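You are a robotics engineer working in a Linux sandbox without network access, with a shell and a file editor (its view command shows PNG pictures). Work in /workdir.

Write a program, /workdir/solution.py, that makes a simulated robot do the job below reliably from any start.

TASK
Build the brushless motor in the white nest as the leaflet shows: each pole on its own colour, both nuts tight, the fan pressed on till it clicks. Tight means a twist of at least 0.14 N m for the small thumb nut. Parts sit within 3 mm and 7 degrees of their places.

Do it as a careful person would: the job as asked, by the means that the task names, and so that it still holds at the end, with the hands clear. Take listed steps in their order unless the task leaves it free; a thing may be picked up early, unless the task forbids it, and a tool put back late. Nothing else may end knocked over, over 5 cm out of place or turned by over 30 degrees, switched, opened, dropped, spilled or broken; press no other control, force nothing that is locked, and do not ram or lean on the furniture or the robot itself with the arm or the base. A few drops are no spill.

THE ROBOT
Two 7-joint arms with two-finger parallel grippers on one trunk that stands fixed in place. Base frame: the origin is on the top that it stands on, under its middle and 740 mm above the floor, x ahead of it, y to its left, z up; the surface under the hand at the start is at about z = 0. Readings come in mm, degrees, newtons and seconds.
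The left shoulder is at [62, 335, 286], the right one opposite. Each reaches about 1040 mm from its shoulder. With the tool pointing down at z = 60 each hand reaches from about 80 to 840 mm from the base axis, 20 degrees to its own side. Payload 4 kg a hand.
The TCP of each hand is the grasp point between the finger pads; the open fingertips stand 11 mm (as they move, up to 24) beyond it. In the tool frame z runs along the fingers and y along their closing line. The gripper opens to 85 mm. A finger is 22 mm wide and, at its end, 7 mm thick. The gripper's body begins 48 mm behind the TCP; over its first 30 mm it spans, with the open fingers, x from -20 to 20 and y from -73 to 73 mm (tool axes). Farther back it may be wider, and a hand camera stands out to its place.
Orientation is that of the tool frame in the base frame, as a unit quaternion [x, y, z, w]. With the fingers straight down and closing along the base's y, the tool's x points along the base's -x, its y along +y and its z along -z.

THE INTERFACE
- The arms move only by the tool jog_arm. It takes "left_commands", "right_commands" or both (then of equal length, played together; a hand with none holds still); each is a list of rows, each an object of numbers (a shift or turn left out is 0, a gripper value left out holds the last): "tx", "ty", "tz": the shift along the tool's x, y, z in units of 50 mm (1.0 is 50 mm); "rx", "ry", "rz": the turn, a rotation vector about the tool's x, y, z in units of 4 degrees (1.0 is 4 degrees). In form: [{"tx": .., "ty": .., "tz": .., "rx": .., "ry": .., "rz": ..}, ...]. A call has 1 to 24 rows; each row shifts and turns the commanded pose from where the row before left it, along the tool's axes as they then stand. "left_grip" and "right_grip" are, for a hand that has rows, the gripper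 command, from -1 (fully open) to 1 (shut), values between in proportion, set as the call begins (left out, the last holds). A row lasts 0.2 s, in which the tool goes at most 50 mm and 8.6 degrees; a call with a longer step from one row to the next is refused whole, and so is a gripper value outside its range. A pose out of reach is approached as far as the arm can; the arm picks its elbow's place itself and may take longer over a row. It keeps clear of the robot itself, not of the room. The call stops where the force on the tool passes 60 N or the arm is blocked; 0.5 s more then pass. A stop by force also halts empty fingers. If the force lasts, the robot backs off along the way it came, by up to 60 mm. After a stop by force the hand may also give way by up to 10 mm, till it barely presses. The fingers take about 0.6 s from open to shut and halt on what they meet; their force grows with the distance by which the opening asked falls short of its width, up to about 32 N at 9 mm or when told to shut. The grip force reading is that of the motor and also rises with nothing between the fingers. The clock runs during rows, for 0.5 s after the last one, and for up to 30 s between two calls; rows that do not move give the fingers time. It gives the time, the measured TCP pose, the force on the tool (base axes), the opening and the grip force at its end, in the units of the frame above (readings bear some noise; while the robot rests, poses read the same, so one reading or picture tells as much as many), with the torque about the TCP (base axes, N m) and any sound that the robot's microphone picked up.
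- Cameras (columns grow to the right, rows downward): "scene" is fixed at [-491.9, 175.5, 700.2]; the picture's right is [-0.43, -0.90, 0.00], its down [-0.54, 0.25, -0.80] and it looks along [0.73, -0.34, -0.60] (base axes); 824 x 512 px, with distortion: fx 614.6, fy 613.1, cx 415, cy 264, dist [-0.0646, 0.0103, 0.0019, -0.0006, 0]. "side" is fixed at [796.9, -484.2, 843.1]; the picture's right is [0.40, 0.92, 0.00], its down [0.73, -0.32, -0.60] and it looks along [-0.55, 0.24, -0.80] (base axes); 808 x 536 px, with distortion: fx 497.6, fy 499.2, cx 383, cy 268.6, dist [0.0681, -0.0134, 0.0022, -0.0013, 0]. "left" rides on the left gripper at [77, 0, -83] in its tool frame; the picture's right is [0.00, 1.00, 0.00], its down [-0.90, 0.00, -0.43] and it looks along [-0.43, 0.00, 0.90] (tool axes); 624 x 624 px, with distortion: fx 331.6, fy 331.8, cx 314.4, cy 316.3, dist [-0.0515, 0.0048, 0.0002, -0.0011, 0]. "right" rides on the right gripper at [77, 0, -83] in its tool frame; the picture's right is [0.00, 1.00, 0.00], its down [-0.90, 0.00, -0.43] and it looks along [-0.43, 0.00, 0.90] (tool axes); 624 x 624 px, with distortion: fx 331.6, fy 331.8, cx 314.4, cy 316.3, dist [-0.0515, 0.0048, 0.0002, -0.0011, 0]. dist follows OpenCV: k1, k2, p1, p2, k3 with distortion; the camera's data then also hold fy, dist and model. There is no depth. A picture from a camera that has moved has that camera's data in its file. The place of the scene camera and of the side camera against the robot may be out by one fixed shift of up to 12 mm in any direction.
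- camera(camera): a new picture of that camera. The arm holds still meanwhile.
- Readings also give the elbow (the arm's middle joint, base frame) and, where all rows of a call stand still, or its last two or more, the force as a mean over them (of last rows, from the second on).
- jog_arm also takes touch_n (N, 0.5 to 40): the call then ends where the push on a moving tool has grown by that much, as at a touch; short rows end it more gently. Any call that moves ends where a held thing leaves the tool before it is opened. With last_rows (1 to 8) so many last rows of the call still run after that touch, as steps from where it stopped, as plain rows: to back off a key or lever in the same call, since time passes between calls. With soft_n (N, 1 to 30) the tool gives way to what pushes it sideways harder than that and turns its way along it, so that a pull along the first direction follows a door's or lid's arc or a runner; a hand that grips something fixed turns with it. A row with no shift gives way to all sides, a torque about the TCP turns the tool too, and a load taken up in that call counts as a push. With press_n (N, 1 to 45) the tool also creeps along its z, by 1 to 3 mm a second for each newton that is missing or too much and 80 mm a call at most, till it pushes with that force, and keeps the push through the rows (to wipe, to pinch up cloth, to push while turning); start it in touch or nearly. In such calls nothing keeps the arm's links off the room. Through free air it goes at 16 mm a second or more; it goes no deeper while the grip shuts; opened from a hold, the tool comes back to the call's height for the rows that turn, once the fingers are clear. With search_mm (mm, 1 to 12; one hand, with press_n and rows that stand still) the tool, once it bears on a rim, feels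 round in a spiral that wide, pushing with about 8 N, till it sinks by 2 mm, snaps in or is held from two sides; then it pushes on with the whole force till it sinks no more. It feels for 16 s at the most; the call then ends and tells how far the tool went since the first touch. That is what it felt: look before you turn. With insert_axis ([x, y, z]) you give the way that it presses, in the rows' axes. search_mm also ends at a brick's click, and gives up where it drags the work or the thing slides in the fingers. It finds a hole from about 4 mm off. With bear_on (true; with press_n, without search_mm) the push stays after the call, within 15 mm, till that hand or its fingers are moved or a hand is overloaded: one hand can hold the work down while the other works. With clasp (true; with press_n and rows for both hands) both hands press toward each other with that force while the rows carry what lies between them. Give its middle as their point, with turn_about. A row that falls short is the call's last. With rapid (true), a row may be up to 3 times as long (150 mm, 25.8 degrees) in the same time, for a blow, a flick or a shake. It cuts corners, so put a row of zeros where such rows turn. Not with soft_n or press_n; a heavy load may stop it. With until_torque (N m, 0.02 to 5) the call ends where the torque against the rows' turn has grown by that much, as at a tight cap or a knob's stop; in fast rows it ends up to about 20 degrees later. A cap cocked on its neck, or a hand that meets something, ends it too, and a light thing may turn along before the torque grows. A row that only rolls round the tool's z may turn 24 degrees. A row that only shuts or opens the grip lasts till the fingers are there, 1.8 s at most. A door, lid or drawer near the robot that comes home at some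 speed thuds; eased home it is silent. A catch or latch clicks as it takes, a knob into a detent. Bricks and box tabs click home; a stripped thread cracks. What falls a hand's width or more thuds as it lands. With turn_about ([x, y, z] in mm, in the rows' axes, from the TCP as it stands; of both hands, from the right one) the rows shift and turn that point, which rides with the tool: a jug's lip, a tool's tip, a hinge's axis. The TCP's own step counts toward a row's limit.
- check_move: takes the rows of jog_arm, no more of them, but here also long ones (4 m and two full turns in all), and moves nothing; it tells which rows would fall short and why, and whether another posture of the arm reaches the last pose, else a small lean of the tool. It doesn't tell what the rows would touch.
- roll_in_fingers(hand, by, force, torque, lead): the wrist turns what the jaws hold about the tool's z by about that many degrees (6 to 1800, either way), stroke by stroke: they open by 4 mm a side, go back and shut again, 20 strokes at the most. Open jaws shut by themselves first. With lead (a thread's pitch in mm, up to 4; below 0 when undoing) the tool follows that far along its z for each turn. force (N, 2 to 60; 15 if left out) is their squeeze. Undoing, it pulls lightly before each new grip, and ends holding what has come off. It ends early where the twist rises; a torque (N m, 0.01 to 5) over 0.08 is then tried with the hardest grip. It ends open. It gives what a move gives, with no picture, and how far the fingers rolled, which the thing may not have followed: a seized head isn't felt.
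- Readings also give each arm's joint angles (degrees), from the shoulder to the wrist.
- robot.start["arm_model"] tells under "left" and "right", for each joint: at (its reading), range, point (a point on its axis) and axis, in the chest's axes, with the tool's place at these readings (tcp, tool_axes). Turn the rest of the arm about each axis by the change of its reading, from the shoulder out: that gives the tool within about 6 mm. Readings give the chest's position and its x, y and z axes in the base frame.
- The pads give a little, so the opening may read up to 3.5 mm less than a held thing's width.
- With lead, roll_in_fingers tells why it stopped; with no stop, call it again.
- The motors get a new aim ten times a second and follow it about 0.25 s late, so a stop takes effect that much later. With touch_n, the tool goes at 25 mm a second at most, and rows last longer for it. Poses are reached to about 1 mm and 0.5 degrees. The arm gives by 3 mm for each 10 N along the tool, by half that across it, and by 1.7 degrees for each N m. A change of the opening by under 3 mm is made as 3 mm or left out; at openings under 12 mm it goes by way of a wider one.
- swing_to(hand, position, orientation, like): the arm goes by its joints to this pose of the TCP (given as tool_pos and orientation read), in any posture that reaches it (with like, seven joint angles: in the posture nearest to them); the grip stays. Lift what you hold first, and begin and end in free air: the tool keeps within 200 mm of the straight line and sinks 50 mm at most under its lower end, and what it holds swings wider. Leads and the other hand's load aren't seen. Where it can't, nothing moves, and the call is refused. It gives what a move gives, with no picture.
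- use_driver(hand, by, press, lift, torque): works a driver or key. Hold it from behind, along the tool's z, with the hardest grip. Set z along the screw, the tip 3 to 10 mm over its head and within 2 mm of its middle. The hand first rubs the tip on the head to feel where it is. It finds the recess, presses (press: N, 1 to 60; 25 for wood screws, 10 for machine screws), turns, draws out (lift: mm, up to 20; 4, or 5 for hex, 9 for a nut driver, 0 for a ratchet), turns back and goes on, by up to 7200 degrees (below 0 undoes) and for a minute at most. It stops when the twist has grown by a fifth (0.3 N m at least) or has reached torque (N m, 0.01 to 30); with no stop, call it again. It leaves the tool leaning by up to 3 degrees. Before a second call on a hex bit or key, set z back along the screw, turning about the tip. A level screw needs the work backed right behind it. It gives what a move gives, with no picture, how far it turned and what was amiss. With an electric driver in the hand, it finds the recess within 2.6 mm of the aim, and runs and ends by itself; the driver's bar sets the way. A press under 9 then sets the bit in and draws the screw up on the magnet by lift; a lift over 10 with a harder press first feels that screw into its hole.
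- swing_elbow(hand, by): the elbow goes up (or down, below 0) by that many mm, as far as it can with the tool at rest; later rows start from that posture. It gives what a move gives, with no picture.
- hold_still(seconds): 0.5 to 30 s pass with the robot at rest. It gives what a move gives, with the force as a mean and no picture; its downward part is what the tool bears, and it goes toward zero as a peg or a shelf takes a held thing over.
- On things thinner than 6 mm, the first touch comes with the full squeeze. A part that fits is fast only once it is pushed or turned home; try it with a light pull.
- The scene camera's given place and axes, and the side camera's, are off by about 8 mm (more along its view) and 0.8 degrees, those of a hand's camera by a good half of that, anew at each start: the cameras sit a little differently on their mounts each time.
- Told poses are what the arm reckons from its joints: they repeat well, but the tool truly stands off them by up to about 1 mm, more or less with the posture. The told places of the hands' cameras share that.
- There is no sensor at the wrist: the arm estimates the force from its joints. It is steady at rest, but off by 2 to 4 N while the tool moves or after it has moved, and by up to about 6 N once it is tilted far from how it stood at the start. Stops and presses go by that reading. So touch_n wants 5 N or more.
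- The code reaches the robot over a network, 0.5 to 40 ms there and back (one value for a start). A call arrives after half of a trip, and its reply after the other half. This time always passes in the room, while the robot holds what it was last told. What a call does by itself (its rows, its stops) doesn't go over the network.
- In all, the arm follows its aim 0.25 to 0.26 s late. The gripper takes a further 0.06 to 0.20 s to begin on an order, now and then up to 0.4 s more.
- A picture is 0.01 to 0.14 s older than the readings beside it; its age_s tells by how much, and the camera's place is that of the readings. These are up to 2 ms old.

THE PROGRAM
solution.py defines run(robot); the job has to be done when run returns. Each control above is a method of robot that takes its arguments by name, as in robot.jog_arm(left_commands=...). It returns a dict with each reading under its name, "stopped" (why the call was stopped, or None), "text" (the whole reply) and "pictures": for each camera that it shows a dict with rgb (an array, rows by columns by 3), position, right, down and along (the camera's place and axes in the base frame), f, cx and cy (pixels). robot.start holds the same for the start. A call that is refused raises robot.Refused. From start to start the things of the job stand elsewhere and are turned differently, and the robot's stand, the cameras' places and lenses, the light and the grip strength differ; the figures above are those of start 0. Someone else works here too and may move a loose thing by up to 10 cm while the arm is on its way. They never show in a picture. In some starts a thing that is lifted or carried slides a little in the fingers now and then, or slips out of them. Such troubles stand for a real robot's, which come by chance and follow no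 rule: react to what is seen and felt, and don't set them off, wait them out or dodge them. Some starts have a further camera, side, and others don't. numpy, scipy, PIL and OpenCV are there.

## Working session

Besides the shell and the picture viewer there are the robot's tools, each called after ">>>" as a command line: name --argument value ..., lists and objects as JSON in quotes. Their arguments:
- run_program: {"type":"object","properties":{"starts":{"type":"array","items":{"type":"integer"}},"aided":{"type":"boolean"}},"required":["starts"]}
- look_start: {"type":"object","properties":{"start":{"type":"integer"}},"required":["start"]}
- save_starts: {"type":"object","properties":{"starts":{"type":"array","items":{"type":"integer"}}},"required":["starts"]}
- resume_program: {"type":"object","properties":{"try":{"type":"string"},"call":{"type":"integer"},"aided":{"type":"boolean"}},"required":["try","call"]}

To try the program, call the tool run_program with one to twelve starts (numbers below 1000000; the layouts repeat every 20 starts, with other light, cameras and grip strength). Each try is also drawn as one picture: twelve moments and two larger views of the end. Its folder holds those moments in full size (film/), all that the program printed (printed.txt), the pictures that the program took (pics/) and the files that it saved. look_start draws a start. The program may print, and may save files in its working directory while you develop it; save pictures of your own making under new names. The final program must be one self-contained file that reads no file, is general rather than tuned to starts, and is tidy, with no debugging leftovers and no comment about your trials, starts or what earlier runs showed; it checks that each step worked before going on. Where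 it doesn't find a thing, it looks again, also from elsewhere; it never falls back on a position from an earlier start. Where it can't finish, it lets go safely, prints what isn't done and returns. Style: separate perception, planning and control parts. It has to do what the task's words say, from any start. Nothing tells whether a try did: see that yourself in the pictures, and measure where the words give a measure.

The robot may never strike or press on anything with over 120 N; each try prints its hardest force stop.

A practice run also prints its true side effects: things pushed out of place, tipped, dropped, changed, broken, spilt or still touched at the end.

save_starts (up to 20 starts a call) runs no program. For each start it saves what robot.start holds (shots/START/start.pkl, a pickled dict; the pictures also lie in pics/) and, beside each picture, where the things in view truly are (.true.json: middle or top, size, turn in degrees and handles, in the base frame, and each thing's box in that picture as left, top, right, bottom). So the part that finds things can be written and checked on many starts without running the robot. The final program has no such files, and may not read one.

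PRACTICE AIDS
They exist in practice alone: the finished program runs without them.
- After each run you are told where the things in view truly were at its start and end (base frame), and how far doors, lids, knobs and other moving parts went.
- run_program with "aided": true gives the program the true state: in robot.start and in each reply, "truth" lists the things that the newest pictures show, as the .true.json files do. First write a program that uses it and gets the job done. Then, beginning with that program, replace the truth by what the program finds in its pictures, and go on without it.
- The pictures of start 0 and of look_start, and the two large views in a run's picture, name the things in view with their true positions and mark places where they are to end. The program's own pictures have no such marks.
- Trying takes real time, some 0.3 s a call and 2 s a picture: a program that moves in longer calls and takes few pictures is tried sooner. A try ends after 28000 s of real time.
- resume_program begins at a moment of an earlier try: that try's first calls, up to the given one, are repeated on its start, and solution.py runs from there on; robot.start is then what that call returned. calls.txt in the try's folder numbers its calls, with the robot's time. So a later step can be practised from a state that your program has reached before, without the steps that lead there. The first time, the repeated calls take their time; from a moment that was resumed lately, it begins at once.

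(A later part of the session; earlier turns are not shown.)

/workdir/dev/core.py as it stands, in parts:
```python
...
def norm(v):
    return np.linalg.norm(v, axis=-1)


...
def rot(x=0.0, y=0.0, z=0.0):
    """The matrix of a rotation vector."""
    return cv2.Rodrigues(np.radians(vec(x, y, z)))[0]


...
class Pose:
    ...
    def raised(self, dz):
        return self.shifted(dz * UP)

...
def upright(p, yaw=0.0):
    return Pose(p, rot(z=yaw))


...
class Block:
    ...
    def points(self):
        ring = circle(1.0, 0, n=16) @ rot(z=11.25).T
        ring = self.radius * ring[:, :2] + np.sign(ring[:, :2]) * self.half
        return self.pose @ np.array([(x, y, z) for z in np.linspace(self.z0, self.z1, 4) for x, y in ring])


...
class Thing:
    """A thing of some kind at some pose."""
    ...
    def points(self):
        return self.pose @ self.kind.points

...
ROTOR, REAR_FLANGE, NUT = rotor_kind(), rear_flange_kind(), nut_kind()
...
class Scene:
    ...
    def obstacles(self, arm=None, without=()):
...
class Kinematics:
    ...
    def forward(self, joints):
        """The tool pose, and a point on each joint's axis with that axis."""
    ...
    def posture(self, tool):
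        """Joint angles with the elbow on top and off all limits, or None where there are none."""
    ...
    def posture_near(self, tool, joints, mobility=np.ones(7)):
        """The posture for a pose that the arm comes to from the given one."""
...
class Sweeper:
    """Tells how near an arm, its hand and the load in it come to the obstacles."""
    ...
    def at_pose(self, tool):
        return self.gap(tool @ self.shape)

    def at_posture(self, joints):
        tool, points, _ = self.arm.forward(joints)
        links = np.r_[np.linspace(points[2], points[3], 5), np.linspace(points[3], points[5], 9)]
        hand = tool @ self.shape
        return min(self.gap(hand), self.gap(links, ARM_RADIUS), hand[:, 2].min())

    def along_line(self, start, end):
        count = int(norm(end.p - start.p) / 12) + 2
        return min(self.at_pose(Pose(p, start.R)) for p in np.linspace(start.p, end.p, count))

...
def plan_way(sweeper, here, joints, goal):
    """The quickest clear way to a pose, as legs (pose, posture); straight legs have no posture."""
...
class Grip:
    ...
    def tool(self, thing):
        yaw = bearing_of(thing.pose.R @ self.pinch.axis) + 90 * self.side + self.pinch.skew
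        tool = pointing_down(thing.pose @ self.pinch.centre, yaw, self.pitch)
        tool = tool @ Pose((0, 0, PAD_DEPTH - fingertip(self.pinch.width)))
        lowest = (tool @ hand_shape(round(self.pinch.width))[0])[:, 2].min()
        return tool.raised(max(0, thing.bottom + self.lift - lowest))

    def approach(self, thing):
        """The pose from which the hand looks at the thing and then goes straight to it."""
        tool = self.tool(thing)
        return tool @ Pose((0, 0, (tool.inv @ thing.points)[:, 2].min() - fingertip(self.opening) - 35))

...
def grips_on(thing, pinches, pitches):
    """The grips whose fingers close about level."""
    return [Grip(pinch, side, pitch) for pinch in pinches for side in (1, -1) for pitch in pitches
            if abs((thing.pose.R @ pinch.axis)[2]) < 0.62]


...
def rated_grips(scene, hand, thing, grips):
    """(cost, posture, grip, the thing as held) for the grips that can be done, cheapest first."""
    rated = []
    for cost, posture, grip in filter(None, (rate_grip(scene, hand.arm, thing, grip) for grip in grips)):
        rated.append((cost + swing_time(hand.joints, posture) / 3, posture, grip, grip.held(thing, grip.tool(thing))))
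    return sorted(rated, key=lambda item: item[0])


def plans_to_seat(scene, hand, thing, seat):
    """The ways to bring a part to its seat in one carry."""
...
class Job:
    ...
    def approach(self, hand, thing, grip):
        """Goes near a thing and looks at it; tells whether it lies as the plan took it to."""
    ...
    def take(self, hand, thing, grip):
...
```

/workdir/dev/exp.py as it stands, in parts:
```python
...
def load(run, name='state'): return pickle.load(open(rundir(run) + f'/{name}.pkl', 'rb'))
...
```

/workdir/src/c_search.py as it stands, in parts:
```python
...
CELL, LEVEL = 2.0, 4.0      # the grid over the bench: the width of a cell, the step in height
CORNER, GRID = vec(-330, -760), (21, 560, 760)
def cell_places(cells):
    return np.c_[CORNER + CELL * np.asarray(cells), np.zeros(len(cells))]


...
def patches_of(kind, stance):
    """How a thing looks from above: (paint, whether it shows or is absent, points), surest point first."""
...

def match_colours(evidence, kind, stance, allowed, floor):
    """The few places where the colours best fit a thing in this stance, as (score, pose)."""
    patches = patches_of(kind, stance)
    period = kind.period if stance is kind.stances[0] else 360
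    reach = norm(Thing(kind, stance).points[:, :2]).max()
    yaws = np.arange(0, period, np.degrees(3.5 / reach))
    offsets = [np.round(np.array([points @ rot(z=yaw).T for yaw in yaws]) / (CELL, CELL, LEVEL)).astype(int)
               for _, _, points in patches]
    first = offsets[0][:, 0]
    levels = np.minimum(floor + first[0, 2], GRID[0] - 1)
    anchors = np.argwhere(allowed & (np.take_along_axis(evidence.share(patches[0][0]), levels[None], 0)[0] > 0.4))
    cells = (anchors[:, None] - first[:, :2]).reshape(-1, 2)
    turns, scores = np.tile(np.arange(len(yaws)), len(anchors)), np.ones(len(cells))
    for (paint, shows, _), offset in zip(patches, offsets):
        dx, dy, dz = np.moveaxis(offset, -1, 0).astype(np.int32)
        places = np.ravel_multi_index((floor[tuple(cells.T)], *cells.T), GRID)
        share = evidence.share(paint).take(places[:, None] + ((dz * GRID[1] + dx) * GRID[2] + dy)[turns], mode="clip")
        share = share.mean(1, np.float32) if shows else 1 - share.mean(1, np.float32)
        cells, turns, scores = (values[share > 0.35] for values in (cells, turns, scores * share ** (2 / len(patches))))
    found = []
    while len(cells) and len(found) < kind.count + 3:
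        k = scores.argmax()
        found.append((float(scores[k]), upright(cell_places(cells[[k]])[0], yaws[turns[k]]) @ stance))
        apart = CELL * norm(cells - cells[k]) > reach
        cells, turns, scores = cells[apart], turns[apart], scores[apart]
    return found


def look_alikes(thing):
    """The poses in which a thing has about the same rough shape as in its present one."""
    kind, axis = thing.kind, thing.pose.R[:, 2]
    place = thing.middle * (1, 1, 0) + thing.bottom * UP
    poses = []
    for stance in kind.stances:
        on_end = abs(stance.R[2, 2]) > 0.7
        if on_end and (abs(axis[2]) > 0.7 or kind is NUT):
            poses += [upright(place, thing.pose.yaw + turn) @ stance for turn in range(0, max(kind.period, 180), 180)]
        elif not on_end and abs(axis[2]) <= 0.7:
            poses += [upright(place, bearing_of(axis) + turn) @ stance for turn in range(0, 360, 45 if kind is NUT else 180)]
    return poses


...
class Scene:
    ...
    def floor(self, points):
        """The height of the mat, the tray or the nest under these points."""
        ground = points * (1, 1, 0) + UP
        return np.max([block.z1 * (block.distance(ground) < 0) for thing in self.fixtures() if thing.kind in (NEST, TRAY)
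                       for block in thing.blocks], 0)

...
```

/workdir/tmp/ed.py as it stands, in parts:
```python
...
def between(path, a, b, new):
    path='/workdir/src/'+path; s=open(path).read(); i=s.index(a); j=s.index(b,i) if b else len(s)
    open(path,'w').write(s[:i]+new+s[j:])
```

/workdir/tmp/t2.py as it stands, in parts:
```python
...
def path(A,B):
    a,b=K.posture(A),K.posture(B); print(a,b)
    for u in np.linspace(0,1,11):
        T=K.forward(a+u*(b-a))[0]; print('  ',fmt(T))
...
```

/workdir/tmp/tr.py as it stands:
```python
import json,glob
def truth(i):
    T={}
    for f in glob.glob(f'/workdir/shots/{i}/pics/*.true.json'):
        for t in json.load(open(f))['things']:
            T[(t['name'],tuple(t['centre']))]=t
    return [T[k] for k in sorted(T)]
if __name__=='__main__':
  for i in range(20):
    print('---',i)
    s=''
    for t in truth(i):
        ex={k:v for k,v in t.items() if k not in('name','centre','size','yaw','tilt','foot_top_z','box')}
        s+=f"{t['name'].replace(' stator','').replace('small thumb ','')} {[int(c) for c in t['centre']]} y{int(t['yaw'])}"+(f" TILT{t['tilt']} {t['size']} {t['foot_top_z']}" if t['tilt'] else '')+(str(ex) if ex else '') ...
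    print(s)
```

```bash
cd /workdir; cat tmp/ed.py; cat tmp/w8.py; cat dev/trial.py; cat tmp/w5.py; cat dev/build.py; cat dev/sol_trial.py
```

```text
def sub(path, old, new):
    path='/workdir/src/'+path; s=open(path).read(); assert s.count(old)==1,(path,old[:70],s.count(old))
    open(path,'w').write(s.replace(old,new))
def between(path, a, b, new):
    path='/workdir/src/'+path; s=open(path).read(); i=s.index(a); j=s.index(b,i) if b else len(s)
    open(path,'w').write(s[:i]+new+s[j:])
import sys,time,resource,tracemalloc; sys.path.insert(0,'/workdir/dev')
from trial import *
import core
d=pickle.load(open('/workdir/runs/032_start103/shots.pkl','rb')); V=[v for v in d['shots'] if v.n<70]; del d
j=pickle.load(open('/workdir/runs/032_start103/st/69.pkl','rb'))['job']; sc=j.scene; sc.bare=None
S=[v for v in V if v.tool.p[2]>200]; print(len(S))
tracemalloc.start()
mc=core.match_colours
def f(ev,kind,stance,*a):
    tracemalloc.reset_peak(); b=tracemalloc.get_traced_memory()[0]; t=time.time(); r=mc(ev,kind,stance,*a); print(kind.name,round(stance.tilt),'base',b>>20,'peak',tracemalloc.get_traced_memory()[1]>>20,round(time.time()-t,1)); return r
core.match_colours=f
sc.find_parts(S,[]); print(resource.getrusage(0).ru_maxrss>>10)
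"""Runs core.Job with logs; the job itself never sees the truth."""
from dbg import *
import core, sys, re, time, copyreg, traceback
sys.path.insert(0, '/workdir/tmp')
ALL = {k.name: k for k in vars(core).values() if isinstance(k, Kind)} | {k.name: k for k in KINDS}
def kind_named(n): return ALL[n]
copyreg.pickle(Kind, lambda k: (kind_named, (k.name,)))
class Spy(Counter):
    t = 0
    def __getattr__(s, name):
        f = Counter.__getattr__(s, name)
        def call(**k):
            r = f(**k)
            if name == 'roll_in_fingers' and not os.path.exists('roll.txt'): open('roll.txt', 'w').write(str(list(r)) + r['text'])
            if name != 'camera':
                s.t = r['time_s']
                side = k.get('hand') or ('left' if 'left_commands' in k else 'right')
                opts = {a: (round(v, 2) if isinstance(v, float) else v) for a, v in k.items() if not a.endswith('commands') and a not in ('hand', 'position', 'orientation', 'like')}
                line = f"{s.n} {name[:5]} {side[0]} {opts or ''} at {np.array(r[side + '_tool_pos'])} F {np.array(r[side + '_wrist_force'])} w {r[side + '_gripper_width']} t {r['time_s']} {(r['stopped'] or '')[:90]} {r.get('heard') or ''}"
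                with open('moves.txt', 'a') as o: print(line, file=o)
                if r.get('heard') or (r['stopped'] and 'touch_n' not in k): log('  !', line[:260])
            return r
        return call
def near_truth(spy, thing):
    key = thing.kind.name.split(); c = [t for t in spy.truth or [] if key[-1] in t['name'] and (key[-1] not in ('pole', 'flange') or key[0] in t['name'])]
    return min(c, key=lambda t: norm(np.array(t['centre']) - thing.middle), default=None)
def vs_truth(spy, thing):
    t = near_truth(spy, thing)
    if t is None: return ''
    dy = wrap(t['yaw'] - thing.pose.yaw, thing.kind.period) if thing.kind.period >= 30 and thing.stands else 0
    return f"truth-est {(np.array(t['centre']) - thing.middle).round(1)} dyaw {dy:.0f} tilt {t['tilt']:.0f}"
class Trial:
    def __init__(s, robot, state=None, cls=Job):
        s.spy = spy = Spy(robot); s.shots = []; s.fits = []; s.t0 = time.time()
        if state:
            st = pickle.load(open(state, 'rb')); s.job = st['job']; s.job.__class__ = cls; spy.n = st['n']; s.job.robot = spy
            for h in s.job.hands: h.robot = spy
        else: s.job = cls(spy)
        look = Hand.look
        def spy_look(h):
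            v = look(h); v.n = spy.n; v.side = h.side; v.truth = spy.truth; s.shots.append(v); return v
        Hand.look = spy_look
        fit0 = core.fit_pose; s.quiet = 0; s.recent = []; s.best = lambda: f's{max(s.recent):.2f}'
        def spy_fit(model, pose, views, *a, **k):
            f = fit0(model, pose, views, *a, **k)
            s.last = f'{((f.pose.p - pose.p) @ upright((0,0,0), views[0].tool.yaw).R).round(1)} {wrap(f.pose.yaw - pose.yaw):.1f}deg s{f.score:.2f} l{f.length:.0f}' if len(views) else ''; s.recent.append(f.score)
            if not s.quiet and len(views) == 1:
                v = views[0]; name = ([q.name for q in ALL.values() if q.model is model] + ['model'])[0]
                who = sys._getframe(1).f_code.co_name
                s.fits.append(dict(n=v.n, name=name, who=who, start=pose, pose=f.pose, score=f.score, length=f.length, hiders=k.get('hiders', ())))
                if who != 'fit_thing' and who != '<listcomp>':
                    log(f'    {v.n} {who} {name}: {((f.pose.p - pose.p) @ upright((0,0,0), v.tool.yaw).R).round(1)} {wrap(f.pose.yaw - pose.yaw):.1f}deg s{f.score:.2f} l{f.length:.0f}')
            return f
        core.fit_pose = spy_fit
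        ft = core.fit_thing
        def spy_ft(thing, views, *a, **k):
            f = ft(thing, views, *a, **k)
            if not s.quiet: log(f'    {views[0].n} look {thing.kind.name}: {(f.pose.p - thing.pose.p).round(1)} {norm(rotvec(f.pose.R @ thing.pose.R.T)):.0f}deg s{f.score:.2f} l{f.length:.0f}', vs_truth(spy, Thing(thing.kind, f.pose)))
            return f
        core.fit_thing = spy_ft
        def wrap_method(owner, name, before=None, after=None, quiet=False):
            if not hasattr(owner, name): return
            f = getattr(owner, name)
            def g(*a, **k):
                if before: before(*a, **k)
                s.quiet += quiet
                try: r = f(*a, **k)
                finally: s.quiet -= quiet
                if after: after(r, *a, **k)
                return r
            setattr(owner, name, g)
        s.wrap = wrap_method
        wrap_method(Scene, 'find_parts', quiet=True, after=lambda r, sc, v, k: log('parts', spy.n, 'missing', [k.name for k in r], 'lying', [(t.kind.name, t.middle.round()) for t in sc.loose if not t.stands]))
        wrap_method(Scene, 'find_nest_and_leaflet', quiet=True)
        wrap_method(Job, 'calibrate', after=lambda r, j, h, v: log('calib', h.side, h.nest.p.round(1), (h.mount.true.p - h.mount.told.p).round(1), len(r)))
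        wrap_method(core, 'plan_carry', after=lambda p, *a: p and log(f"--- {spy.n} t{spy.t:.0f} {p.thing.kind.name} {p.hand.side[0]} {p.thing.middle.round()} " + ('' if p.seat else f'-> stop {p.pose.p.round()} tilt {p.pose.tilt:.0f} ') + f"pitch {p.grip.pitch} w{p.grip.pinch.width}/{p.grip.opening:.0f} c{p.cost:.0f}"))
        wrap_method(Job, 'fetch', before=lambda j, seats: s.save())
        wrap_method(Job, 'get_free', before=lambda j: spy.n and (s.save(), log('FREE', spy.n)))
        wrap_method(Job, 'straighten', before=lambda j, h, seat, n: log('STRAIGHTEN', spy.n, seat.kind.name))
        wrap_method(core, 'pocket_colours', after=lambda r, *a: log('pockets', r))
        wrap_method(core, 'shows_in_place', quiet=True, after=lambda r, k, p, v: log(f'    {spy.n} check {k.name} {r} {s.last}', vs_truth(spy, Thing(k, p))) if not r or k.count == 1 or k is NUT else None)
        wrap_method(core, 'find_over', quiet=True, after=lambda r, k, p, h, v: log(f'    {spy.n} inspect {k.name}', None if r is None else f'{(r.p - p.p).round(1)} tilt {r.tilt:.1f} d{displacement(k, r, p):.1f}', s.best(), vs_truth(spy, Thing(k, p))), before=lambda *a: s.recent.clear())
        wrap_method(Hand, 'close_on', after=lambda r, h, w: log(f'    {spy.n} width {h.opening}'))
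        s.goal = None
        wrap_method(Job, 'lower', before=lambda j, h, seat, tool, *a: setattr(s, 'goal', tool), after=lambda *a: setattr(s, 'goal', None))
        wrap_method(Hand, 'feel_down', after=lambda r, h, *a, **k: log(f"    {spy.n} feel {'hit' if r else 'free'} {((h.pose.p - s.goal.p) @ upright((0,0,0), h.pose.yaw).R).round(1) if s.goal else h.pose.p} F{h.force.round()}"))
        wrap_method(Hand, 'push_to', after=lambda r, h, g, *a, **k: log(f"    {spy.n} pushed by {r:.1f} {(h.pose.p - g.p).round(1)} F{h.force.round()}"))
        wrap_method(Hand, 'roll', after=lambda r, h, *a, **k: log(f"    {spy.n} roll z {h.pose.p[2]:.1f} yaw {h.pose.yaw:.0f} {r[:60]}", {k: v for k, v in h.reply.items() if 'roll' in k or 'turn' in k}))
        core.print = lambda *a: (log('PRINT', spy.n, *a), print(spy.n, *a))
    def save(s):
        j = s.job; j.robot = None
        keep = [h.reply for h in j.hands]
        for h in j.hands: h.robot = None; h.reply = {k: v for k, v in h.reply.items() if k != 'pictures'}
        os.makedirs('st', exist_ok=True); pickle.dump(dict(job=j, n=s.spy.n), open(f'st/{s.spy.n}.pkl', 'wb'))
        j.robot = s.spy
        for h, r in zip(j.hands, keep): h.robot = s.spy; h.reply = r
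    def end(s):
        for v in s.shots: v._clear = None; v.__dict__.pop('paints', None)
        pickle.dump(dict(shots=s.shots, fits=s.fits), open('shots.pkl', 'wb'))
        log(f'END {s.spy.n} t{s.spy.t:.0f} real {time.time() - s.t0:.0f}')
    def go(s, f=None):
        try: (f or s.job.build)()
        except Exception: log(traceback.format_exc()); print('CRASH')
        s.end()
import sys; sys.path.insert(0,'/workdir/dev')
from trial import *
for n in (354,356):
    j=pickle.load(open(f'/workdir/runs/032_start102/st/{n}.pkl','rb'))['job']; h=j.busy; sc=j.scene
    print(n,h.side,h.pose.p,h.pose.yaw,h.joints,'canon',h.arm.posture(h.pose),'refused',len(h.arm.refused))
    sw=Sweeper(h.arm,sc.obstacles(h.arm),h.opening,h.load.points)
    print(' gap pose',sw.at_pose(h.pose),'posture',sw.at_posture(h.joints))
    for r in (30,60,100,150,220):
        P=h.pose.raised(r); q=h.arm.posture_near(P,h.joints); print('  ',r,q,round(sw.along_line(h.pose,P),1), None if q is None else round(sw.at_posture(q),1))
    print(h.arm.refused)
    if n==354:
        for yaw in range(0,360,30):
            pose=upright((90,-180,0),yaw); e=put_cost(sc,h.arm,h.load,pose,19)
            if e: 
                G=hover_pose(sc,h.load,pose); print(yaw,round(e[0],1),e[1],round(sw.at_pose(G),1),round(sw.at_posture(e[1]),1),plan_way(sw,h.pose,h.joints,G) is not None)
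import glob, sys
src = ''.join(open(f).read() for f in sorted(glob.glob('/workdir/src/*.py')))
open('/workdir/dev/core.py', 'w').write(src.rstrip() + '\n')
if len(sys.argv) > 1 and sys.argv[1] == 'final':
    open('/workdir/solution.py', 'w').write(src.rstrip() + '\n')
import sys
sys.path.insert(0, '/workdir/dev')
from trial import *
def run(robot):
    Trial(robot).go()
```

```bash
cd /workdir; cat > tmp/e1.py <<'EOF'
import sys; sys.path.insert(0,'/workdir/tmp')
from ed import *
between('c_search.py','def match_colours(','def look_alikes(','''def match_colours(evidence, kind, stance, allowed, floor):
    """The few places where the colours best fit a thing in this stance, as (score, pose)."""
    patches = patches_of(kind, stance)
    period = kind.period if stance is kind.stances[0] else 360
    reach = norm(Thing(kind, stance).points[:, :2]).max()
    first_paint, _, (first_point, *_) = patches[0]
    levels = np.minimum(floor + round(first_point[2] / LEVEL), GRID[0] - 1)
    anchors = np.argwhere(allowed & (np.take_along_axis(evidence.share(first_paint), levels[None], 0)[0] > 0.4))
    matches = []
    for yaw in np.arange(0, period, np.degrees(3.5 / reach)):
        offsets = [np.round(points @ rot(z=yaw).T / (CELL, CELL, LEVEL)).astype(int) for _, _, points in patches]
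        cells, scores = anchors - offsets[0][0, :2], np.ones(len(anchors))
        for (paint, shows, _), offset in zip(patches, offsets):
            places = np.ravel_multi_index((floor[tuple(cells.T)], *cells.T), GRID)
            share = evidence.share(paint).take(places[:, None] + offset @ (GRID[2], 1, GRID[1] * GRID[2]), mode="clip")
            share = share.mean(1, np.float32) if shows else 1 - share.mean(1, np.float32)
            cells, scores = cells[share > 0.35], (scores * share ** (2 / len(patches)))[share > 0.35]
        matches.append(np.c_[cells, np.full(len(cells), yaw), scores])
    matches, found = np.concatenate(matches), []
    while len(matches) and len(found) < kind.count + 3:
        *cell, yaw, score = matches[matches[:, 3].argmax()]
        found.append((score, upright(cell_places([cell])[0], yaw) @ stance))
        matches = matches[CELL * norm(matches[:, :2] - cell) > reach]
    return found


''')
EOF
python3 tmp/e1.py; python3 dev/build.py; python3 tmp/w8.py
```

```text
16
tray 0 base 170 peak 324 1.2
stand 0 base 187 peak 215 0.2
front flange 0 base 190 peak 261 0.3
front flange 111 base 207 peak 261 0.9
red pole 0 base 207 peak 278 0.1
red pole 90 base 224 peak 295 0.1
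yellow pole 0 base 241 peak 312 0.1
yellow pole 90 base 258 peak 264 0.0
blue pole 0 base 258 peak 329 0.1
blue pole 90 base 275 peak 281 0.0
rotor 90 base 275 peak 346 0.2
connection ring 0 base 292 peak 363 0.1
housing 0 base 309 peak 321 0.0
housing 90 base 309 peak 330 0.1
bearing 0 base 309 peak 380 0.1
rear flange 0 base 326 peak 352 0.2
thumb nut 0 base 326 peak 333 0.0
thumb nut 90 base 326 peak 333 0.0
fan 0 base 326 peak 334 0.0
551
```

```bash
cd /workdir; tail -30 runs/034_start111/log.txt; tail -12 runs/034_start111/moves.txt; ls runs/034_start111/st
```

```text
parts 787 missing [] lying []
--- 787 t1856 thumb nut l [ 105. -208.    7.] pitch 0 w20/36 c3021
--- 790 t1873 thumb nut l [ 105. -208.    7.] pitch 0 w20/36 c3027
--- 791 t1881 thumb nut l [ 105. -208.    7.] pitch 0 w20/36 c3141
--- 792 t1888 thumb nut l [ 105. -208.    7.] pitch 0 w20/36 c3147
--- 793 t1896 thumb nut l [ 105. -208.    7.] pitch 0 w20/36 c3261
--- 794 t1902 thumb nut l [ 105. -208.    7.] pitch 0 w20/36 c3267
--- 795 t1910 thumb nut l [ 105. -208.    7.] pitch 0 w20/36 c3381
--- 796 t1916 thumb nut l [ 105. -208.    7.] pitch 0 w20/36 c3387
--- 797 t1923 thumb nut l [ 105. -208.    7.] pitch 0 w20/36 c3501
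--- 798 t1930 thumb nut l [ 105. -208.    7.] pitch 0 w20/36 c3507
PRINT 799 Trouble: the thumb nut would not come into a good grip
FREE 799
    810 inspect thumb nut None s0.20 truth-est [  0.6 -73.   -0.6] dyaw 0 tilt 0
    810 inspect thumb nut [-0.1  0.4  1.3] tilt 4.7 d2.2 s0.73 truth-est [ 0.2 -1.  -0.6] dyaw 0 tilt 0
parts 845 missing [] lying []
--- 845 t2048 thumb nut l [ 104. -208.    6.] pitch 0 w20/36 c3622
--- 848 t2066 thumb nut l [ 104. -208.    6.] pitch 0 w20/36 c3627
--- 849 t2073 thumb nut l [ 104. -208.    6.] pitch 0 w20/36 c3742
--- 850 t2080 thumb nut l [ 104. -208.    6.] pitch 0 w20/36 c3747
--- 851 t2088 thumb nut l [ 104. -208.    6.] pitch 0 w20/36 c3862
--- 852 t2094 thumb nut l [ 104. -208.    6.] pitch 0 w20/36 c3867
--- 853 t2102 thumb nut l [ 104. -208.    6.] pitch 0 w20/36 c3982
--- 854 t2109 thumb nut l [ 104. -208.    6.] pitch 0 w20/36 c3987
--- 855 t2116 thumb nut l [ 104. -208.    6.] pitch 0 w20/36 c4102
--- 856 t2123 thumb nut l [ 104. -208.    6.] pitch 0 w20/36 c4107
PRINT 857 Trouble: the thumb nut would not come into a good grip
FREE 857
PRINT 861 Not done: thumb nut, fan
END 861 t2138 real 2631
850 jog_a l {'left_grip': 0.15} at [ 11.6 605.8 339.9] F [ 0.7 -2.2 -2.1] w 36.0 t 2080.3  
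851 jog_a l {'left_grip': 0.15} at [ 11.6 605.8 339.9] F [ 0.8 -2.3 -2.2] w 36.0 t 2087.6  
852 jog_a l {'left_grip': 0.15} at [ 11.6 605.8 339.9] F [ 0.6 -2.  -2.3] w 36.0 t 2094.5  
853 jog_a l {'left_grip': 0.15} at [ 11.6 605.8 339.9] F [ 0.7 -2.1 -2.3] w 36.0 t 2101.6  
854 jog_a l {'left_grip': 0.15} at [ 11.6 605.8 339.9] F [ 0.6 -2.1 -2.4] w 36.0 t 2108.8  
855 jog_a l {'left_grip': 0.15} at [ 11.6 605.8 339.9] F [ 0.7 -2.1 -2.4] w 36.0 t 2115.8  
856 jog_a l {'left_grip': 0.15} at [ 11.6 605.8 339.9] F [ 0.4 -2.2 -2.2] w 36.0 t 2122.8  
857 jog_a l {'left_grip': 0.15} at [ 11.6 605.8 339.9] F [ 0.6 -2.3 -2.4] w 36.0 t 2130.1  
858 jog_a l  at [ 11.6 605.8 339.9] F [ 0.5 -2.2 -2.3] w 36.0 t 2136.1  
859 jog_a l {'left_grip': 0.06} at [ 11.6 605.8 339.9] F [ 0.5 -2.3 -2.3] w 40.0 t 2137.0  
860 jog_a l  at [ 11.6 605.8 339.9] F [ 0.4 -2.3 -2.2] w 40.0 t 2137.7  
861 swing l  at [ 11.6 605.8 339.9] F [ 0.5 -2.2 -2.2] w 40.0 t 2138.5  
114.pkl
136.pkl
157.pkl
182.pkl
209.pkl
286.pkl
307.pkl
313.pkl
358.pkl
382.pkl
424.pkl
476.pkl
499.pkl
550.pkl
562.pkl
610.pkl
622.pkl
668.pkl
680.pkl
70.pkl
728.pkl
740.pkl
787.pkl
799.pkl
845.pkl
857.pkl
92.pkl
```

```bash
cd /workdir; grep -n "^---\|PRINT" runs/034_start111/log.txt | sed -n 10,45p; cat > tmp/x1.py <<'EOF'
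import sys,time; sys.path.insert(0,'/workdir/dev')
from trial import *
j=pickle.load(open(f'/workdir/runs/034_start111/st/550.pkl','rb'))['job']; sc=j.scene
for h in j.hands: print(h.side,h.pose.p,h.pose.yaw,h.joints,len(h.arm.refused))
print('nest',sc.nest.p,'leaf',sc.leaflet.p,sc.leaflet.yaw)
for t in sc.loose: print(t.kind.name,t.middle)
nut=[t for t in sc.loose if t.kind is NUT][0]
seat=[s for s in j.steps[7] if s not in j.done][0]
for h in j.hands:
    r=rated_grips(sc,h,nut,grips_on(nut,NUT.holds,(0,)))
    print(h.side,len(r))
    for c,q,g,held in r[:6]:
        sw=Sweeper(h.arm,sc.obstacles(h.arm),g.opening); t=time.time()
        print('  ',round(c),q.round(),round(g.tool(nut).yaw),'gap',round(sw.at_posture(q),1),plan_way(sw,h.pose,h.joints,g.approach(nut)) is not None,round(time.time()-t,1))
    print('to seat',len(list(plans_to_seat(sc,h,nut,seat))))
EOF
python3 tmp/x1.py
```

```text
64:--- 261 t468 red pole r [129.  80.  18.] pitch 0 w12/28 c4
72:--- 286 t494 rotor r [395. 175.  56.] pitch 0 w6/22 c3
80:--- 307 t522 connection ring l [391. 341.   6.] pitch 0 w48/64 c12
82:PRINT 313 Trouble: the connection ring is not where it was
93:--- 358 t641 connection ring r [363. 262.   7.] pitch 0 w48/64 c12
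95:--- 361 t657 connection ring r [364. 262.   6.] pitch 0 w48/64 c11
103:--- 382 t684 housing r [170. 334.  24.] -> stop [170. 200.   0.] tilt 0 pitch -10 w56/72 c16
109:--- 402 t723 housing r [170. 200.  24.] pitch 0 w56/72 c4
117:--- 424 t751 bearing r [312. 182.   3.] pitch 0 w22/38 c3
128:--- 476 t799 rear flange r [ 437. -288.    4.] pitch 0 w56/72 c6
136:--- 499 t826 thumb nut r [ 399. -119.    6.] pitch 0 w20/36 c7
152:--- 550 t1068 thumb nut l [ 105. -208.    6.] pitch 0 w20/36 c22
153:--- 553 t1081 thumb nut l [ 105. -208.    6.] pitch 0 w20/36 c142
154:--- 554 t1087 thumb nut l [ 105. -208.    6.] pitch 0 w20/36 c262
155:--- 555 t1094 thumb nut l [ 105. -208.    6.] pitch 0 w20/36 c382
156:--- 556 t1101 thumb nut l [ 105. -208.    6.] pitch 0 w20/36 c502
157:--- 557 t1108 thumb nut l [ 105. -208.    6.] pitch 0 w20/36 c622
158:--- 558 t1115 thumb nut l [ 105. -208.    6.] pitch 0 w20/36 c742
159:--- 559 t1122 thumb nut l [ 105. -208.    6.] pitch 0 w20/36 c862
160:--- 560 t1128 thumb nut l [ 105. -208.    6.] pitch 0 w20/36 c982
161:--- 561 t1135 thumb nut l [ 105. -208.    6.] pitch 0 w20/36 c1102
162:PRINT 562 Trouble: the thumb nut would not come into a good grip
167:--- 610 t1254 thumb nut l [ 105. -208.    6.] pitch 0 w20/36 c29
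168:--- 613 t1272 thumb nut l [ 105. -208.    6.] pitch 0 w20/36 c149
169:--- 614 t1278 thumb nut l [ 105. -208.    6.] pitch 0 w20/36 c269
170:--- 615 t1285 thumb nut l [ 105. -208.    6.] pitch 0 w20/36 c389
171:--- 616 t1292 thumb nut l [ 105. -208.    6.] pitch 0 w20/36 c509
172:--- 617 t1298 thumb nut l [ 105. -208.    6.] pitch 0 w20/36 c629
173:--- 618 t1305 thumb nut l [ 105. -208.    6.] pitch 0 w20/36 c749
174:--- 619 t1312 thumb nut l [ 105. -208.    6.] pitch 0 w20/36 c869
175:--- 620 t1321 thumb nut l [ 105. -208.    6.] pitch 0 w20/36 c989
176:--- 621 t1329 thumb nut l [ 105. -208.    6.] pitch 0 w20/36 c1109
177:PRINT 622 Trouble: the thumb nut would not come into a good grip
182:--- 668 t1449 thumb nut l [ 105. -208.    7.] pitch 0 w20/36 c1222
183:--- 671 t1469 thumb nut l [ 105. -208.    7.] pitch 0 w20/36 c1342
184:--- 672 t1477 thumb nut l [ 105. -208.    7.] pitch 0 w20/36 c1462
left [ 12.1 605.9 339.8] -79.89592815121247 [-94.5 -11.5   4.3 111.2   1.3  70.4  -1.7] 0
right [298.6  14.  149.7] 72.75364241837806 [  87.3   30.5   46.4  107.   -27.    53.7 -135.8] 0
nest [299.86  49.73   0.  ] leaf [530.45 -47.79   0.  ] 0.3863904986063318
fan [287.74 265.01   7.47]
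thumb nut [ 104.79 -207.97    6.45]
left 3
   15 [  85.   45.   -0.   85.   -0.   50. -143.] -123 gap 4.2 False 5.3
   15 [  85.   45.   -0.   85.   -0.   50. -128.] -138 gap 4.2 False 5.5
   20 [  85.   45.   -0.   85.   -0.   50. -158.] -108 gap 4.2 False 5.3
to seat 69
right 0
to seat 0
```

```bash
cd /workdir; grep -n "^---\|PRINT\|FREE" runs/034_start105/log.txt | sed -n 1,12p; grep -n "^---\|PRINT\|FREE" runs/034_start113/log.txt | sed -n 1,40p; ls runs/034_start105/st runs/034_start113/st
```

```text
5:--- 70 t164 front flange r [198. 489.  37.] -> stop [ 10. 180.   0.] tilt 0 pitch 30 w9.5/26 c41
9:PRINT 82 Trouble: no clear way was found
10:FREE 82
11:PRINT 84 Trouble: no clear way was found
12:FREE 84
17:--- 141 t331 front flange r [ 429. -299.   36.] pitch 0 w56/72 c12
25:--- 166 t386 blue pole r [148. 133.  18.] pitch 0 w12/28 c7
32:--- 189 t422 red pole r [ 357. -181.   18.] pitch 0 w12/28 c7
39:--- 210 t452 yellow pole r [227. -47.  22.] pitch 0 w12/28 c14
46:--- 233 t488 yellow pole l [  61. -129.   18.] pitch 0 w12/28 c9
54:--- 265 t536 blue pole l [ 214. -233.   18.] pitch 0 w12/28 c9
62:--- 291 t565 red pole r [43. 74. 18.] -> stop [ 90. 160.   0.] tilt 0 pitch -10 w24/40 c20
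5:--- 70 t165 front flange r [306.  49.  36.] pitch 0 w56/72 c11
13:--- 92 t220 blue pole r [ 229. -114.   22.] pitch 0 w12/28 c13
20:--- 114 t251 yellow pole r [107.  55.  18.] pitch 0 w12/28 c15
27:--- 136 t286 red pole r [296. -52.   6.] -> stop [ 90. 180.   0.] tilt 0 pitch -30 w24/40 c41
29:--- 140 t300 red pole r [295. -50.   6.] -> stop [ 90. 180.   0.] tilt 0 pitch -30 w24/40 c39
33:PRINT 151 Trouble: no clear way was found
34:FREE 151
44:--- 206 t422 red pole r [ 91. 179.   6.] -> stop [-30. 160.   0.] tilt 0 pitch -20 w24/40 c24
47:PRINT 220 Trouble: the fingers did not close on the red pole
48:FREE 220
56:--- 267 t567 red pole l [  24. -260.   18.] -> stop [ -50. -200.    0.] tilt 0 pitch -20 w12/28 c37
62:--- 297 t623 red pole l [ -50. -200.   18.] pitch 0 w12/28 c3
69:--- 319 t649 yellow pole l [139.   9.  18.] pitch 0 w12/28 c4
77:--- 347 t680 blue pole l [  35. -155.   18.] pitch 0 w12/28 c7
85:--- 374 t717 red pole r [104.  96.   6.] -> stop [-30. 160.   0.] tilt 0 pitch -20 w24/40 c41
89:PRINT 390 Trouble: no clear way was found
90:FREE 390
100:--- 445 t857 red pole r [131. 203.   6.] -> stop [ 30. 180.   0.] tilt 0 pitch -20 w24/40 c26
106:--- 475 t921 red pole r [ 30. 180.  18.] pitch 0 w12/28 c4
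108:--- 483 t944 red pole r [ 30. 179.  18.] pitch 0 w12/28 c10
116:--- 509 t971 rotor r [294. 175.  56.] pitch 0 w6/22 c3
124:--- 530 t999 connection ring r [241. 261.   6.] pitch 0 w48/64 c12
132:PRINT 553 Trouble: no housing was found that a hand can take
133:FREE 553
137:--- 599 t1122 housing l [335. 292.  24.] pitch 0 w56/72 c11
145:--- 621 t1162 bearing r [38. 81.  4.] pitch 0 w22/38 c5
156:--- 685 t1233 rear flange r [ 354. -296.    5.] pitch 0 w56/72 c11
164:--- 708 t1261 thumb nut l [ 108. -103.    7.] pitch 0 w20/36 c9
180:--- 762 t1512 thumb nut l [ 129. -172.    7.] pitch 0 w20/36 c8
197:--- 814 t1757 fan r [-26. 274.   8.] -> stop [ 70. 180.   0.] tilt 0 pitch -10 w44/60 c28
198:--- 817 t1786 fan r [-26. 274.   8.] -> stop [ 70. 180.   0.] tilt 0 pitch -20 w44/60 c29
204:--- 840 t1840 fan r [ 70. 180.   8.] pitch 0 w44/60 c5
215:FREE 878
216:PRINT 883 The motor is built.
runs/034_start105/st:
141.pkl
166.pkl
189.pkl
210.pkl
233.pkl
265.pkl
291.pkl
340.pkl
361.pkl
385.pkl
408.pkl
457.pkl
479.pkl
530.pkl
580.pkl
588.pkl
634.pkl
70.pkl
701.pkl
82.pkl
84.pkl

runs/034_start113/st:
114.pkl
136.pkl
151.pkl
206.pkl
220.pkl
267.pkl
319.pkl
347.pkl
374.pkl
390.pkl
445.pkl
509.pkl
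530.pkl
553.pkl
599.pkl
621.pkl
685.pkl
70.pkl
708.pkl
762.pkl
814.pkl
878.pkl
92.pkl
```

```bash
cd /workdir; awk '$1>=425 && $1<=450' runs/034_start116/moves.txt | cut -c1-170; grep -n "rear flange" runs/034_start116/log.txt | head -40
```

```text
425 jog_a l  at [176.9  34.  117. ] F [-2.5  3.  34. ] w 9.2 t 704.6  
426 jog_a l  at [177.2  33.9 117. ] F [-3.7  4.2 41.4] w 9.5 t 705.3  
427 jog_a l  at [177.3  33.6 117. ] F [-3.9  5.6 49.1] w 9.5 t 706.0  
428 jog_a l  at [177.4  33.1 117. ] F [-2.8  6.3 51.6] w 9.5 t 706.7  
429 jog_a l  at [177.2  32.8 117.1] F [-2.1  1.2  1.3] w 9.2 t 707.4  
430 jog_a l  at [176.9  33.4 150.5] F [-0.6  1.   1.3] w 9.2 t 708.6  
432 jog_a l {'left_grip': -0.69} at [176.9  33.5 150.1] F [-1.   1.2  1.6] w 72.0 t 714.6  
433 swing l  at [121.9 172.  260.1] F [-0.2 -0.7  0.6] w 72.4 t 717.5  
435 swing l  at [ 68.7 -74.8 408.3] F [-1.  -0.5  0.9] w 72.4 t 719.9  
437 swing l  at [ -11.4 -169.9  485.7] F [-2.6 -0.3  1.2] w 72.4 t 721.6  
439 jog_a l {'left_grip': -0.69} at [ -10.6 -169.   485.1] F [-2.2  0.2  1.2] w 72.4 t 726.7  
443 jog_a l {'left_grip': -0.69} at [ -10.6 -169.   485.1] F [-2.2  0.3  1.6] w 72.4 t 732.0  
447 jog_a l {'left_grip': -0.69} at [ -10.6 -169.   485.1] F [-2.2 -0.2  1.5] w 72.4 t 737.6  
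115:--- 431 t709 rear flange l [-129. -243.    4.] -> stop [310. -60.   0.] tilt 0 pitch -10 w56/72 c32
116:--- 438 t722 rear flange l [-129. -243.    4.] -> stop [310. -60.   0.] tilt 0 pitch -10 w56/72 c31
117:--- 442 t727 rear flange l [-129. -243.    4.] -> stop [310. -60.   0.] tilt 0 pitch -10 w56/72 c31
118:--- 446 t732 rear flange l [-129. -243.    4.] -> stop [310. -60.   0.] tilt 0 pitch -10 w56/72 c31
119:--- 450 t738 rear flange l [-129. -243.    4.] -> stop [310. -60.   0.] tilt 0 pitch -10 w56/72 c31
120:--- 454 t743 rear flange l [-129. -243.    4.] -> stop [310. -60.   0.] tilt 0 pitch -10 w56/72 c31
121:--- 458 t749 rear flange l [-129. -243.    4.] -> stop [310. -60.   0.] tilt 0 pitch -10 w56/72 c31
122:--- 462 t754 rear flange l [-129. -243.    4.] -> stop [310. -60.   0.] tilt 0 pitch -10 w56/72 c31
123:--- 466 t760 rear flange l [-129. -243.    4.] -> stop [310. -60.   0.] tilt 0 pitch -10 w56/72 c31
124:--- 470 t766 rear flange l [-129. -243.    4.] -> stop [310. -60.   0.] tilt 0 pitch -10 w56/72 c31
125:PRINT 474 Trouble: the rear flange would not come into a good grip
127:    484 inspect rear flange None s0.21 truth-est [-306.1 -279.9  -88.5] dyaw -75 tilt 0
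130:--- 519 t872 rear flange r [-130. -243.    4.] -> stop [-150. -100.    0.] tilt 0 pitch -20 w56/72 c26
131:    524 look rear flange: [ 0.1 -0.2  0.3] 0deg s1.00 l450 truth-est [ 0.7 -0.9  0.3] dyaw 1 tilt 0
133:    531 measure_load rear flange: [-0.   0.2  0. ] 0.3deg s1.00 l280
134:    534 measure_load rear flange: [-0.1  0.   0.1] 0.0deg s1.00 l282
136:--- 541 t910 rear flange r [-150. -100.    4.] pitch 0 w56/72 c7
137:    544 look rear flange: [-0.4  0.   0.4] 0deg s1.00 l552 truth-est [ 0.4 -0.   0.1] dyaw 0 tilt 0
139:    551 measure_load rear flange: [ 0.2  0.1 -0. ] 0.2deg s1.00 l572
140:    556 measure_load rear flange: [ 0. -0.  0.] -0.0deg s0.79 l570
143:    564 check rear flange True [ 0.   0.2 -0.3] 0.2deg s0.78 l543 truth-est [-1.2 -0.4 -0.4] dyaw 0 tilt 0
```

```bash
cd /workdir; cat > tmp/x2.py <<'EOF'
import sys,time; sys.path.insert(0,'/workdir/dev')
from trial import *
for run,n,place in (('034_start105',82,(10,180,0)),('034_start113',151,(90,180,0)),('034_start113',390,(-30,160,0))):
    j=pickle.load(open(f'/workdir/runs/{run}/st/{n}.pkl','rb'))['job']; h=j.busy; sc=j.scene
    print(run,n,h.side,h.pose.p,round(h.pose.yaw),round(h.pose.tilt),h.joints,'canon',h.arm.posture(h.pose),'refused',np.round(h.arm.refused))
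    sw=Sweeper(h.arm,sc.obstacles(h.arm),h.opening,h.load.points)
    print(' gap pose',round(sw.at_pose(h.pose),1),'posture',round(sw.at_posture(h.joints),1))
    for r in (30,60,100,150,220):
        P=h.pose.raised(r); q=h.arm.posture_near(P,h.joints); print('  ',r,None if q is None else q.round(),round(sw.along_line(h.pose,P),1), None if q is None else round(sw.at_posture(q),1))
    q=h.arm.refused[-1]; G=h.arm.forward(q)[0]
    print(' goal',G.p.round(),round(G.yaw),round(G.tilt),round(sw.at_pose(G),1),round(sw.at_posture(q),1))
    for r in (30,60,100,150,220):
        P=G.raised(r); q=h.arm.posture(P); print('  ',r,None if q is None else q.round(),round(sw.along_line(G,P),1), None if q is None else round(sw.at_posture(q),1))
EOF
python3 tmp/x2.py
```

```text
034_start105 82 right [172.6 457.3  77.3] -65 150 [ 74.1  65.   -1.4  47.2 -24.4  47.2  54.3] canon [ 74.52  64.86  -0.    47.39 -26.11  47.35  55.09] refused [[ 82.  34.  -0. 121. -78.  24. 126.]]
 gap pose 21.5 posture 12.5
   30 [ 74.  63.  -1.  46. -24.  50.  53.] 15.2 14.7
   60 [ 74.  61.  -0.  44. -24.  54.  51.] 15.2 15.1
   100 [ 75.  59.   1.  41. -23.  59.  49.] 15.2 15.0
   150 [ 75.  58.   2.  34. -22.  66.  46.] 15.2 15.1
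   220 [ 75.  60.   3.  16. -22.  80.  41.] 15.2 15.1
 goal [ -2. 142.  79.] -45 150 36.7 15.0
   30 [ 82.  30.  -0. 120. -67.  26. 114.] 36.7 38.2
   60 [ 82.  26.  -0. 119. -57.  28. 103.] 36.7 39.6
   100 [ 82.  21.  -0. 116. -47.  33.  91.] 36.7 41.6
   150 [ 82.  16.   0. 111. -38.  40.  80.] 36.7 42.3
   220 [ 82.  11.   0. 104. -31.  51.  70.] 36.7 42.3
034_start113 151 right [308.7 -49.1  39.3] -176 150 [ 35.5  48.6  -0.7  96.  -16.5  62.4 -20.6] canon [ 35.91  48.64   0.    96.01 -17.1   62.55 -20.02] refused [[ 56.  57.   0. 129.  62. -63.   6.]]
 gap pose 10.0 posture 10.3
   30 [ 36.  45.  -1.  96. -16.  66. -22.] 10.0 31.9
   60 [ 36.  42.  -0.  95. -16.  70. -23.] 10.0 46.4
   100 [ 36.  38.  -0.  93. -16.  75. -24.] 10.0 60.0
   150 [ 36.  34.  -0.  90. -15.  82. -26.] 10.0 60.0
   220 [ 36.  30.   0.  83. -15.  93. -29.] 10.0 60.0
 goal [101. 163.  47.] -60 120 -1.0 -1.0
   30 [ 56.  52.   0. 131.  64. -61.   1.] -1.0 7.8
   60 [ 56.  46.   0. 131.  66. -59.  -4.] -1.0 20.1
   100 [ 56.  39.   0. 131.  70. -57. -11.] -1.0 57.9
   150 [ 56.  30.   0. 130.  77. -54. -23.] -1.0 60.0
   220 [ 56.  20.   0. 126.  88. -52. -41.] -1.0 60.0
034_start113 390 right [107.7  96.3  39.7] -153 160 [ 70.5  46.2  -4.2  96.  -14.5  52.9 -36.2] canon [ 73.19  46.     0.    96.05 -17.92  53.61 -33.24] refused [[ 56.  57.   0. 129.  62. -63.   6.]
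 [ 62.  66.   0. 115.  88. -70.   1.]]
 gap pose 6.8 posture 6.8
   30 [ 71.  43.  -4.  95. -14.  57. -37.] 6.8 22.8
   60 [ 71.  40.  -4.  94. -14.  61. -38.] 6.8 43.7
   100 [ 71.  36.  -4.  92. -14.  66. -40.] 6.8 60.0
   150 [ 71.  33.  -3.  88. -13.  74. -41.] 6.8 60.0
   220 [ 71.  29.  -3.  81. -13.  85. -44.] 6.8 60.0
 goal [-13. 149.  36.] -30 110 -2.3 -2.3
   30 [ 62.  61.   0. 117.  89. -70.  -2.] -2.3 7.2
   60 None -2.3 None
   100 None -2.3 None
   150 [ 62.  43.   0. 120. -86.  70. 162.] -2.3 44.4
   220 [ 62.  33.   0. 118. -82.  71. 150.] -2.3 54.3
```

```bash
cd /workdir; cat tmp/u13.py; cat dev/off.py; cat tmp/sm.py
```

```text
import sys,time,collections; sys.path.insert(0,'/workdir/dev')
from off import *
class H:
    def __init__(s,arm): s.arm=arm; s.joints=arm.posture(pointing_down(arm.shoulder+400*heading(-40*arm.sign),180-40*arm.sign).at_height(300))
for n in map(int,sys.argv[1:]):
  V,ts,d,arms=load_raw(n); S=[v for v in V if v.tag=='survey']
  sc=Scene(ts.shoulders); sc.nest,sc.leaflet=ts.nest,ts.leaflet
  miss=sc.find_parts(S,[]); hands=[H(a) for a in arms]; busy=hands[0]; out=f'{n} {[k.name for k in miss] or ""}'; T=0
  for k in miss: sc.loose+=[t for t in ts.loose if t.kind is k and not any(t.overlaps(o) for o in sc.loose)]
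  for step in leaflet_steps(list(PAINTS)):
    step=list(step)
    while step:
      t0=time.time(); p=plan_carry(sc,hands,busy,[q for q in step if not q.late] or step); dt=time.time()-t0; T+=dt
      if p is None: out+=f' | NONE {step[0].kind.name} {dt:.0f}s'; break
      busy=p.hand; seat=p.thing; p.final=p.seat
      if not p.final or p.cost>30: out+=f' | {seat.kind.name} {p.hand.arm.sign} {p.thing.middle[:2].astype(int)}->{p.pose.p[:2].astype(int)} t{p.pose.tilt:.0f} pitch{p.grip.pitch} w{p.grip.pinch.width}/{p.grip.opening:.0f} c{p.cost:.0f} {dt:.0f}s'
      if p.final: sc.loose.remove(p.thing); sc.seated[p.seat]=Thing(seat.kind,p.pose); step.remove(p.seat)
      p.thing.pose=landing(seat.kind,p.pose)
  print(out,f'[{T:.0f}s]',flush=True)
import sys; sys.path.insert(0,'/workdir/dev'); sys.path.insert(0,'/workdir/tmp')
from dbg import *
from tr import truth
from t5 import kind_of, truth_scene
def load_raw(n, calibrated=True):
    d = pickle.load(open(glob.glob(f'/workdir/runs/02[89]_start{n}')[0] + '/raw.pkl', 'rb'))
    M = {}
    for s, (p, R, p2, R2) in d['mounts'].items():
        M[s] = Mount(Pose(p, R))
        if calibrated: M[s].true = Pose(p2, R2)
    V = []
    for r in d['raw']:
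        pic = dict(rgb=r['rgb'], f=r['lens'][0,0], fy=r['lens'][1,1], cx=r['lens'][0,2], cy=r['lens'][1,2], dist=r['dist'], position=[0,0,0], right=[1,0,0], down=[0,1,0], along=[0,0,1])
        v = View(pic, M[r['side']], Pose(r['p'], r['R']), r['opening']); v.tag = r['tag']; v.side = r['side']; V.append(v)
    arms = [Kinematics(d['start'], k) for k in ('left', 'right')]
    return V, truth_scene(truth(n % 20), arms), d, arms
"""short digest of runs"""
import sys,re,glob
for d in sorted(sum((glob.glob(f'/workdir/runs/{a}*') for a in sys.argv[1:]),[])):
    L=open(d+'/log.txt').read().splitlines(); print('==',d.split('/')[-1],L[-1]); cur=''; shown=False; feels=0
    for l in L:
        if l.startswith('---'): cur=l; shown=False; feels=0
        m=re.search(r' s(\d\.\d\d)',l); low=m and float(m.group(1))<0.55 and 'inspect' not in l
        if 'feel hit' in l: feels+=1
        odd=low or l.startswith(('PRINT','STRAIGHT','Trace','  File')) or 'Error' in l or (l.startswith('parts') and 'missing []' not in l) or 'False' in l or '-> stop' in l or (l.startswith('  !') and 'torque' not in l and 'snap' not in l) or ('feel hit' in l and feels>1+('bearing' in cur or 'fan' in cur))
        if odd:
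            if not shown and l!=cur: print(cur[:110])
            shown=True; print(l[:150])
```

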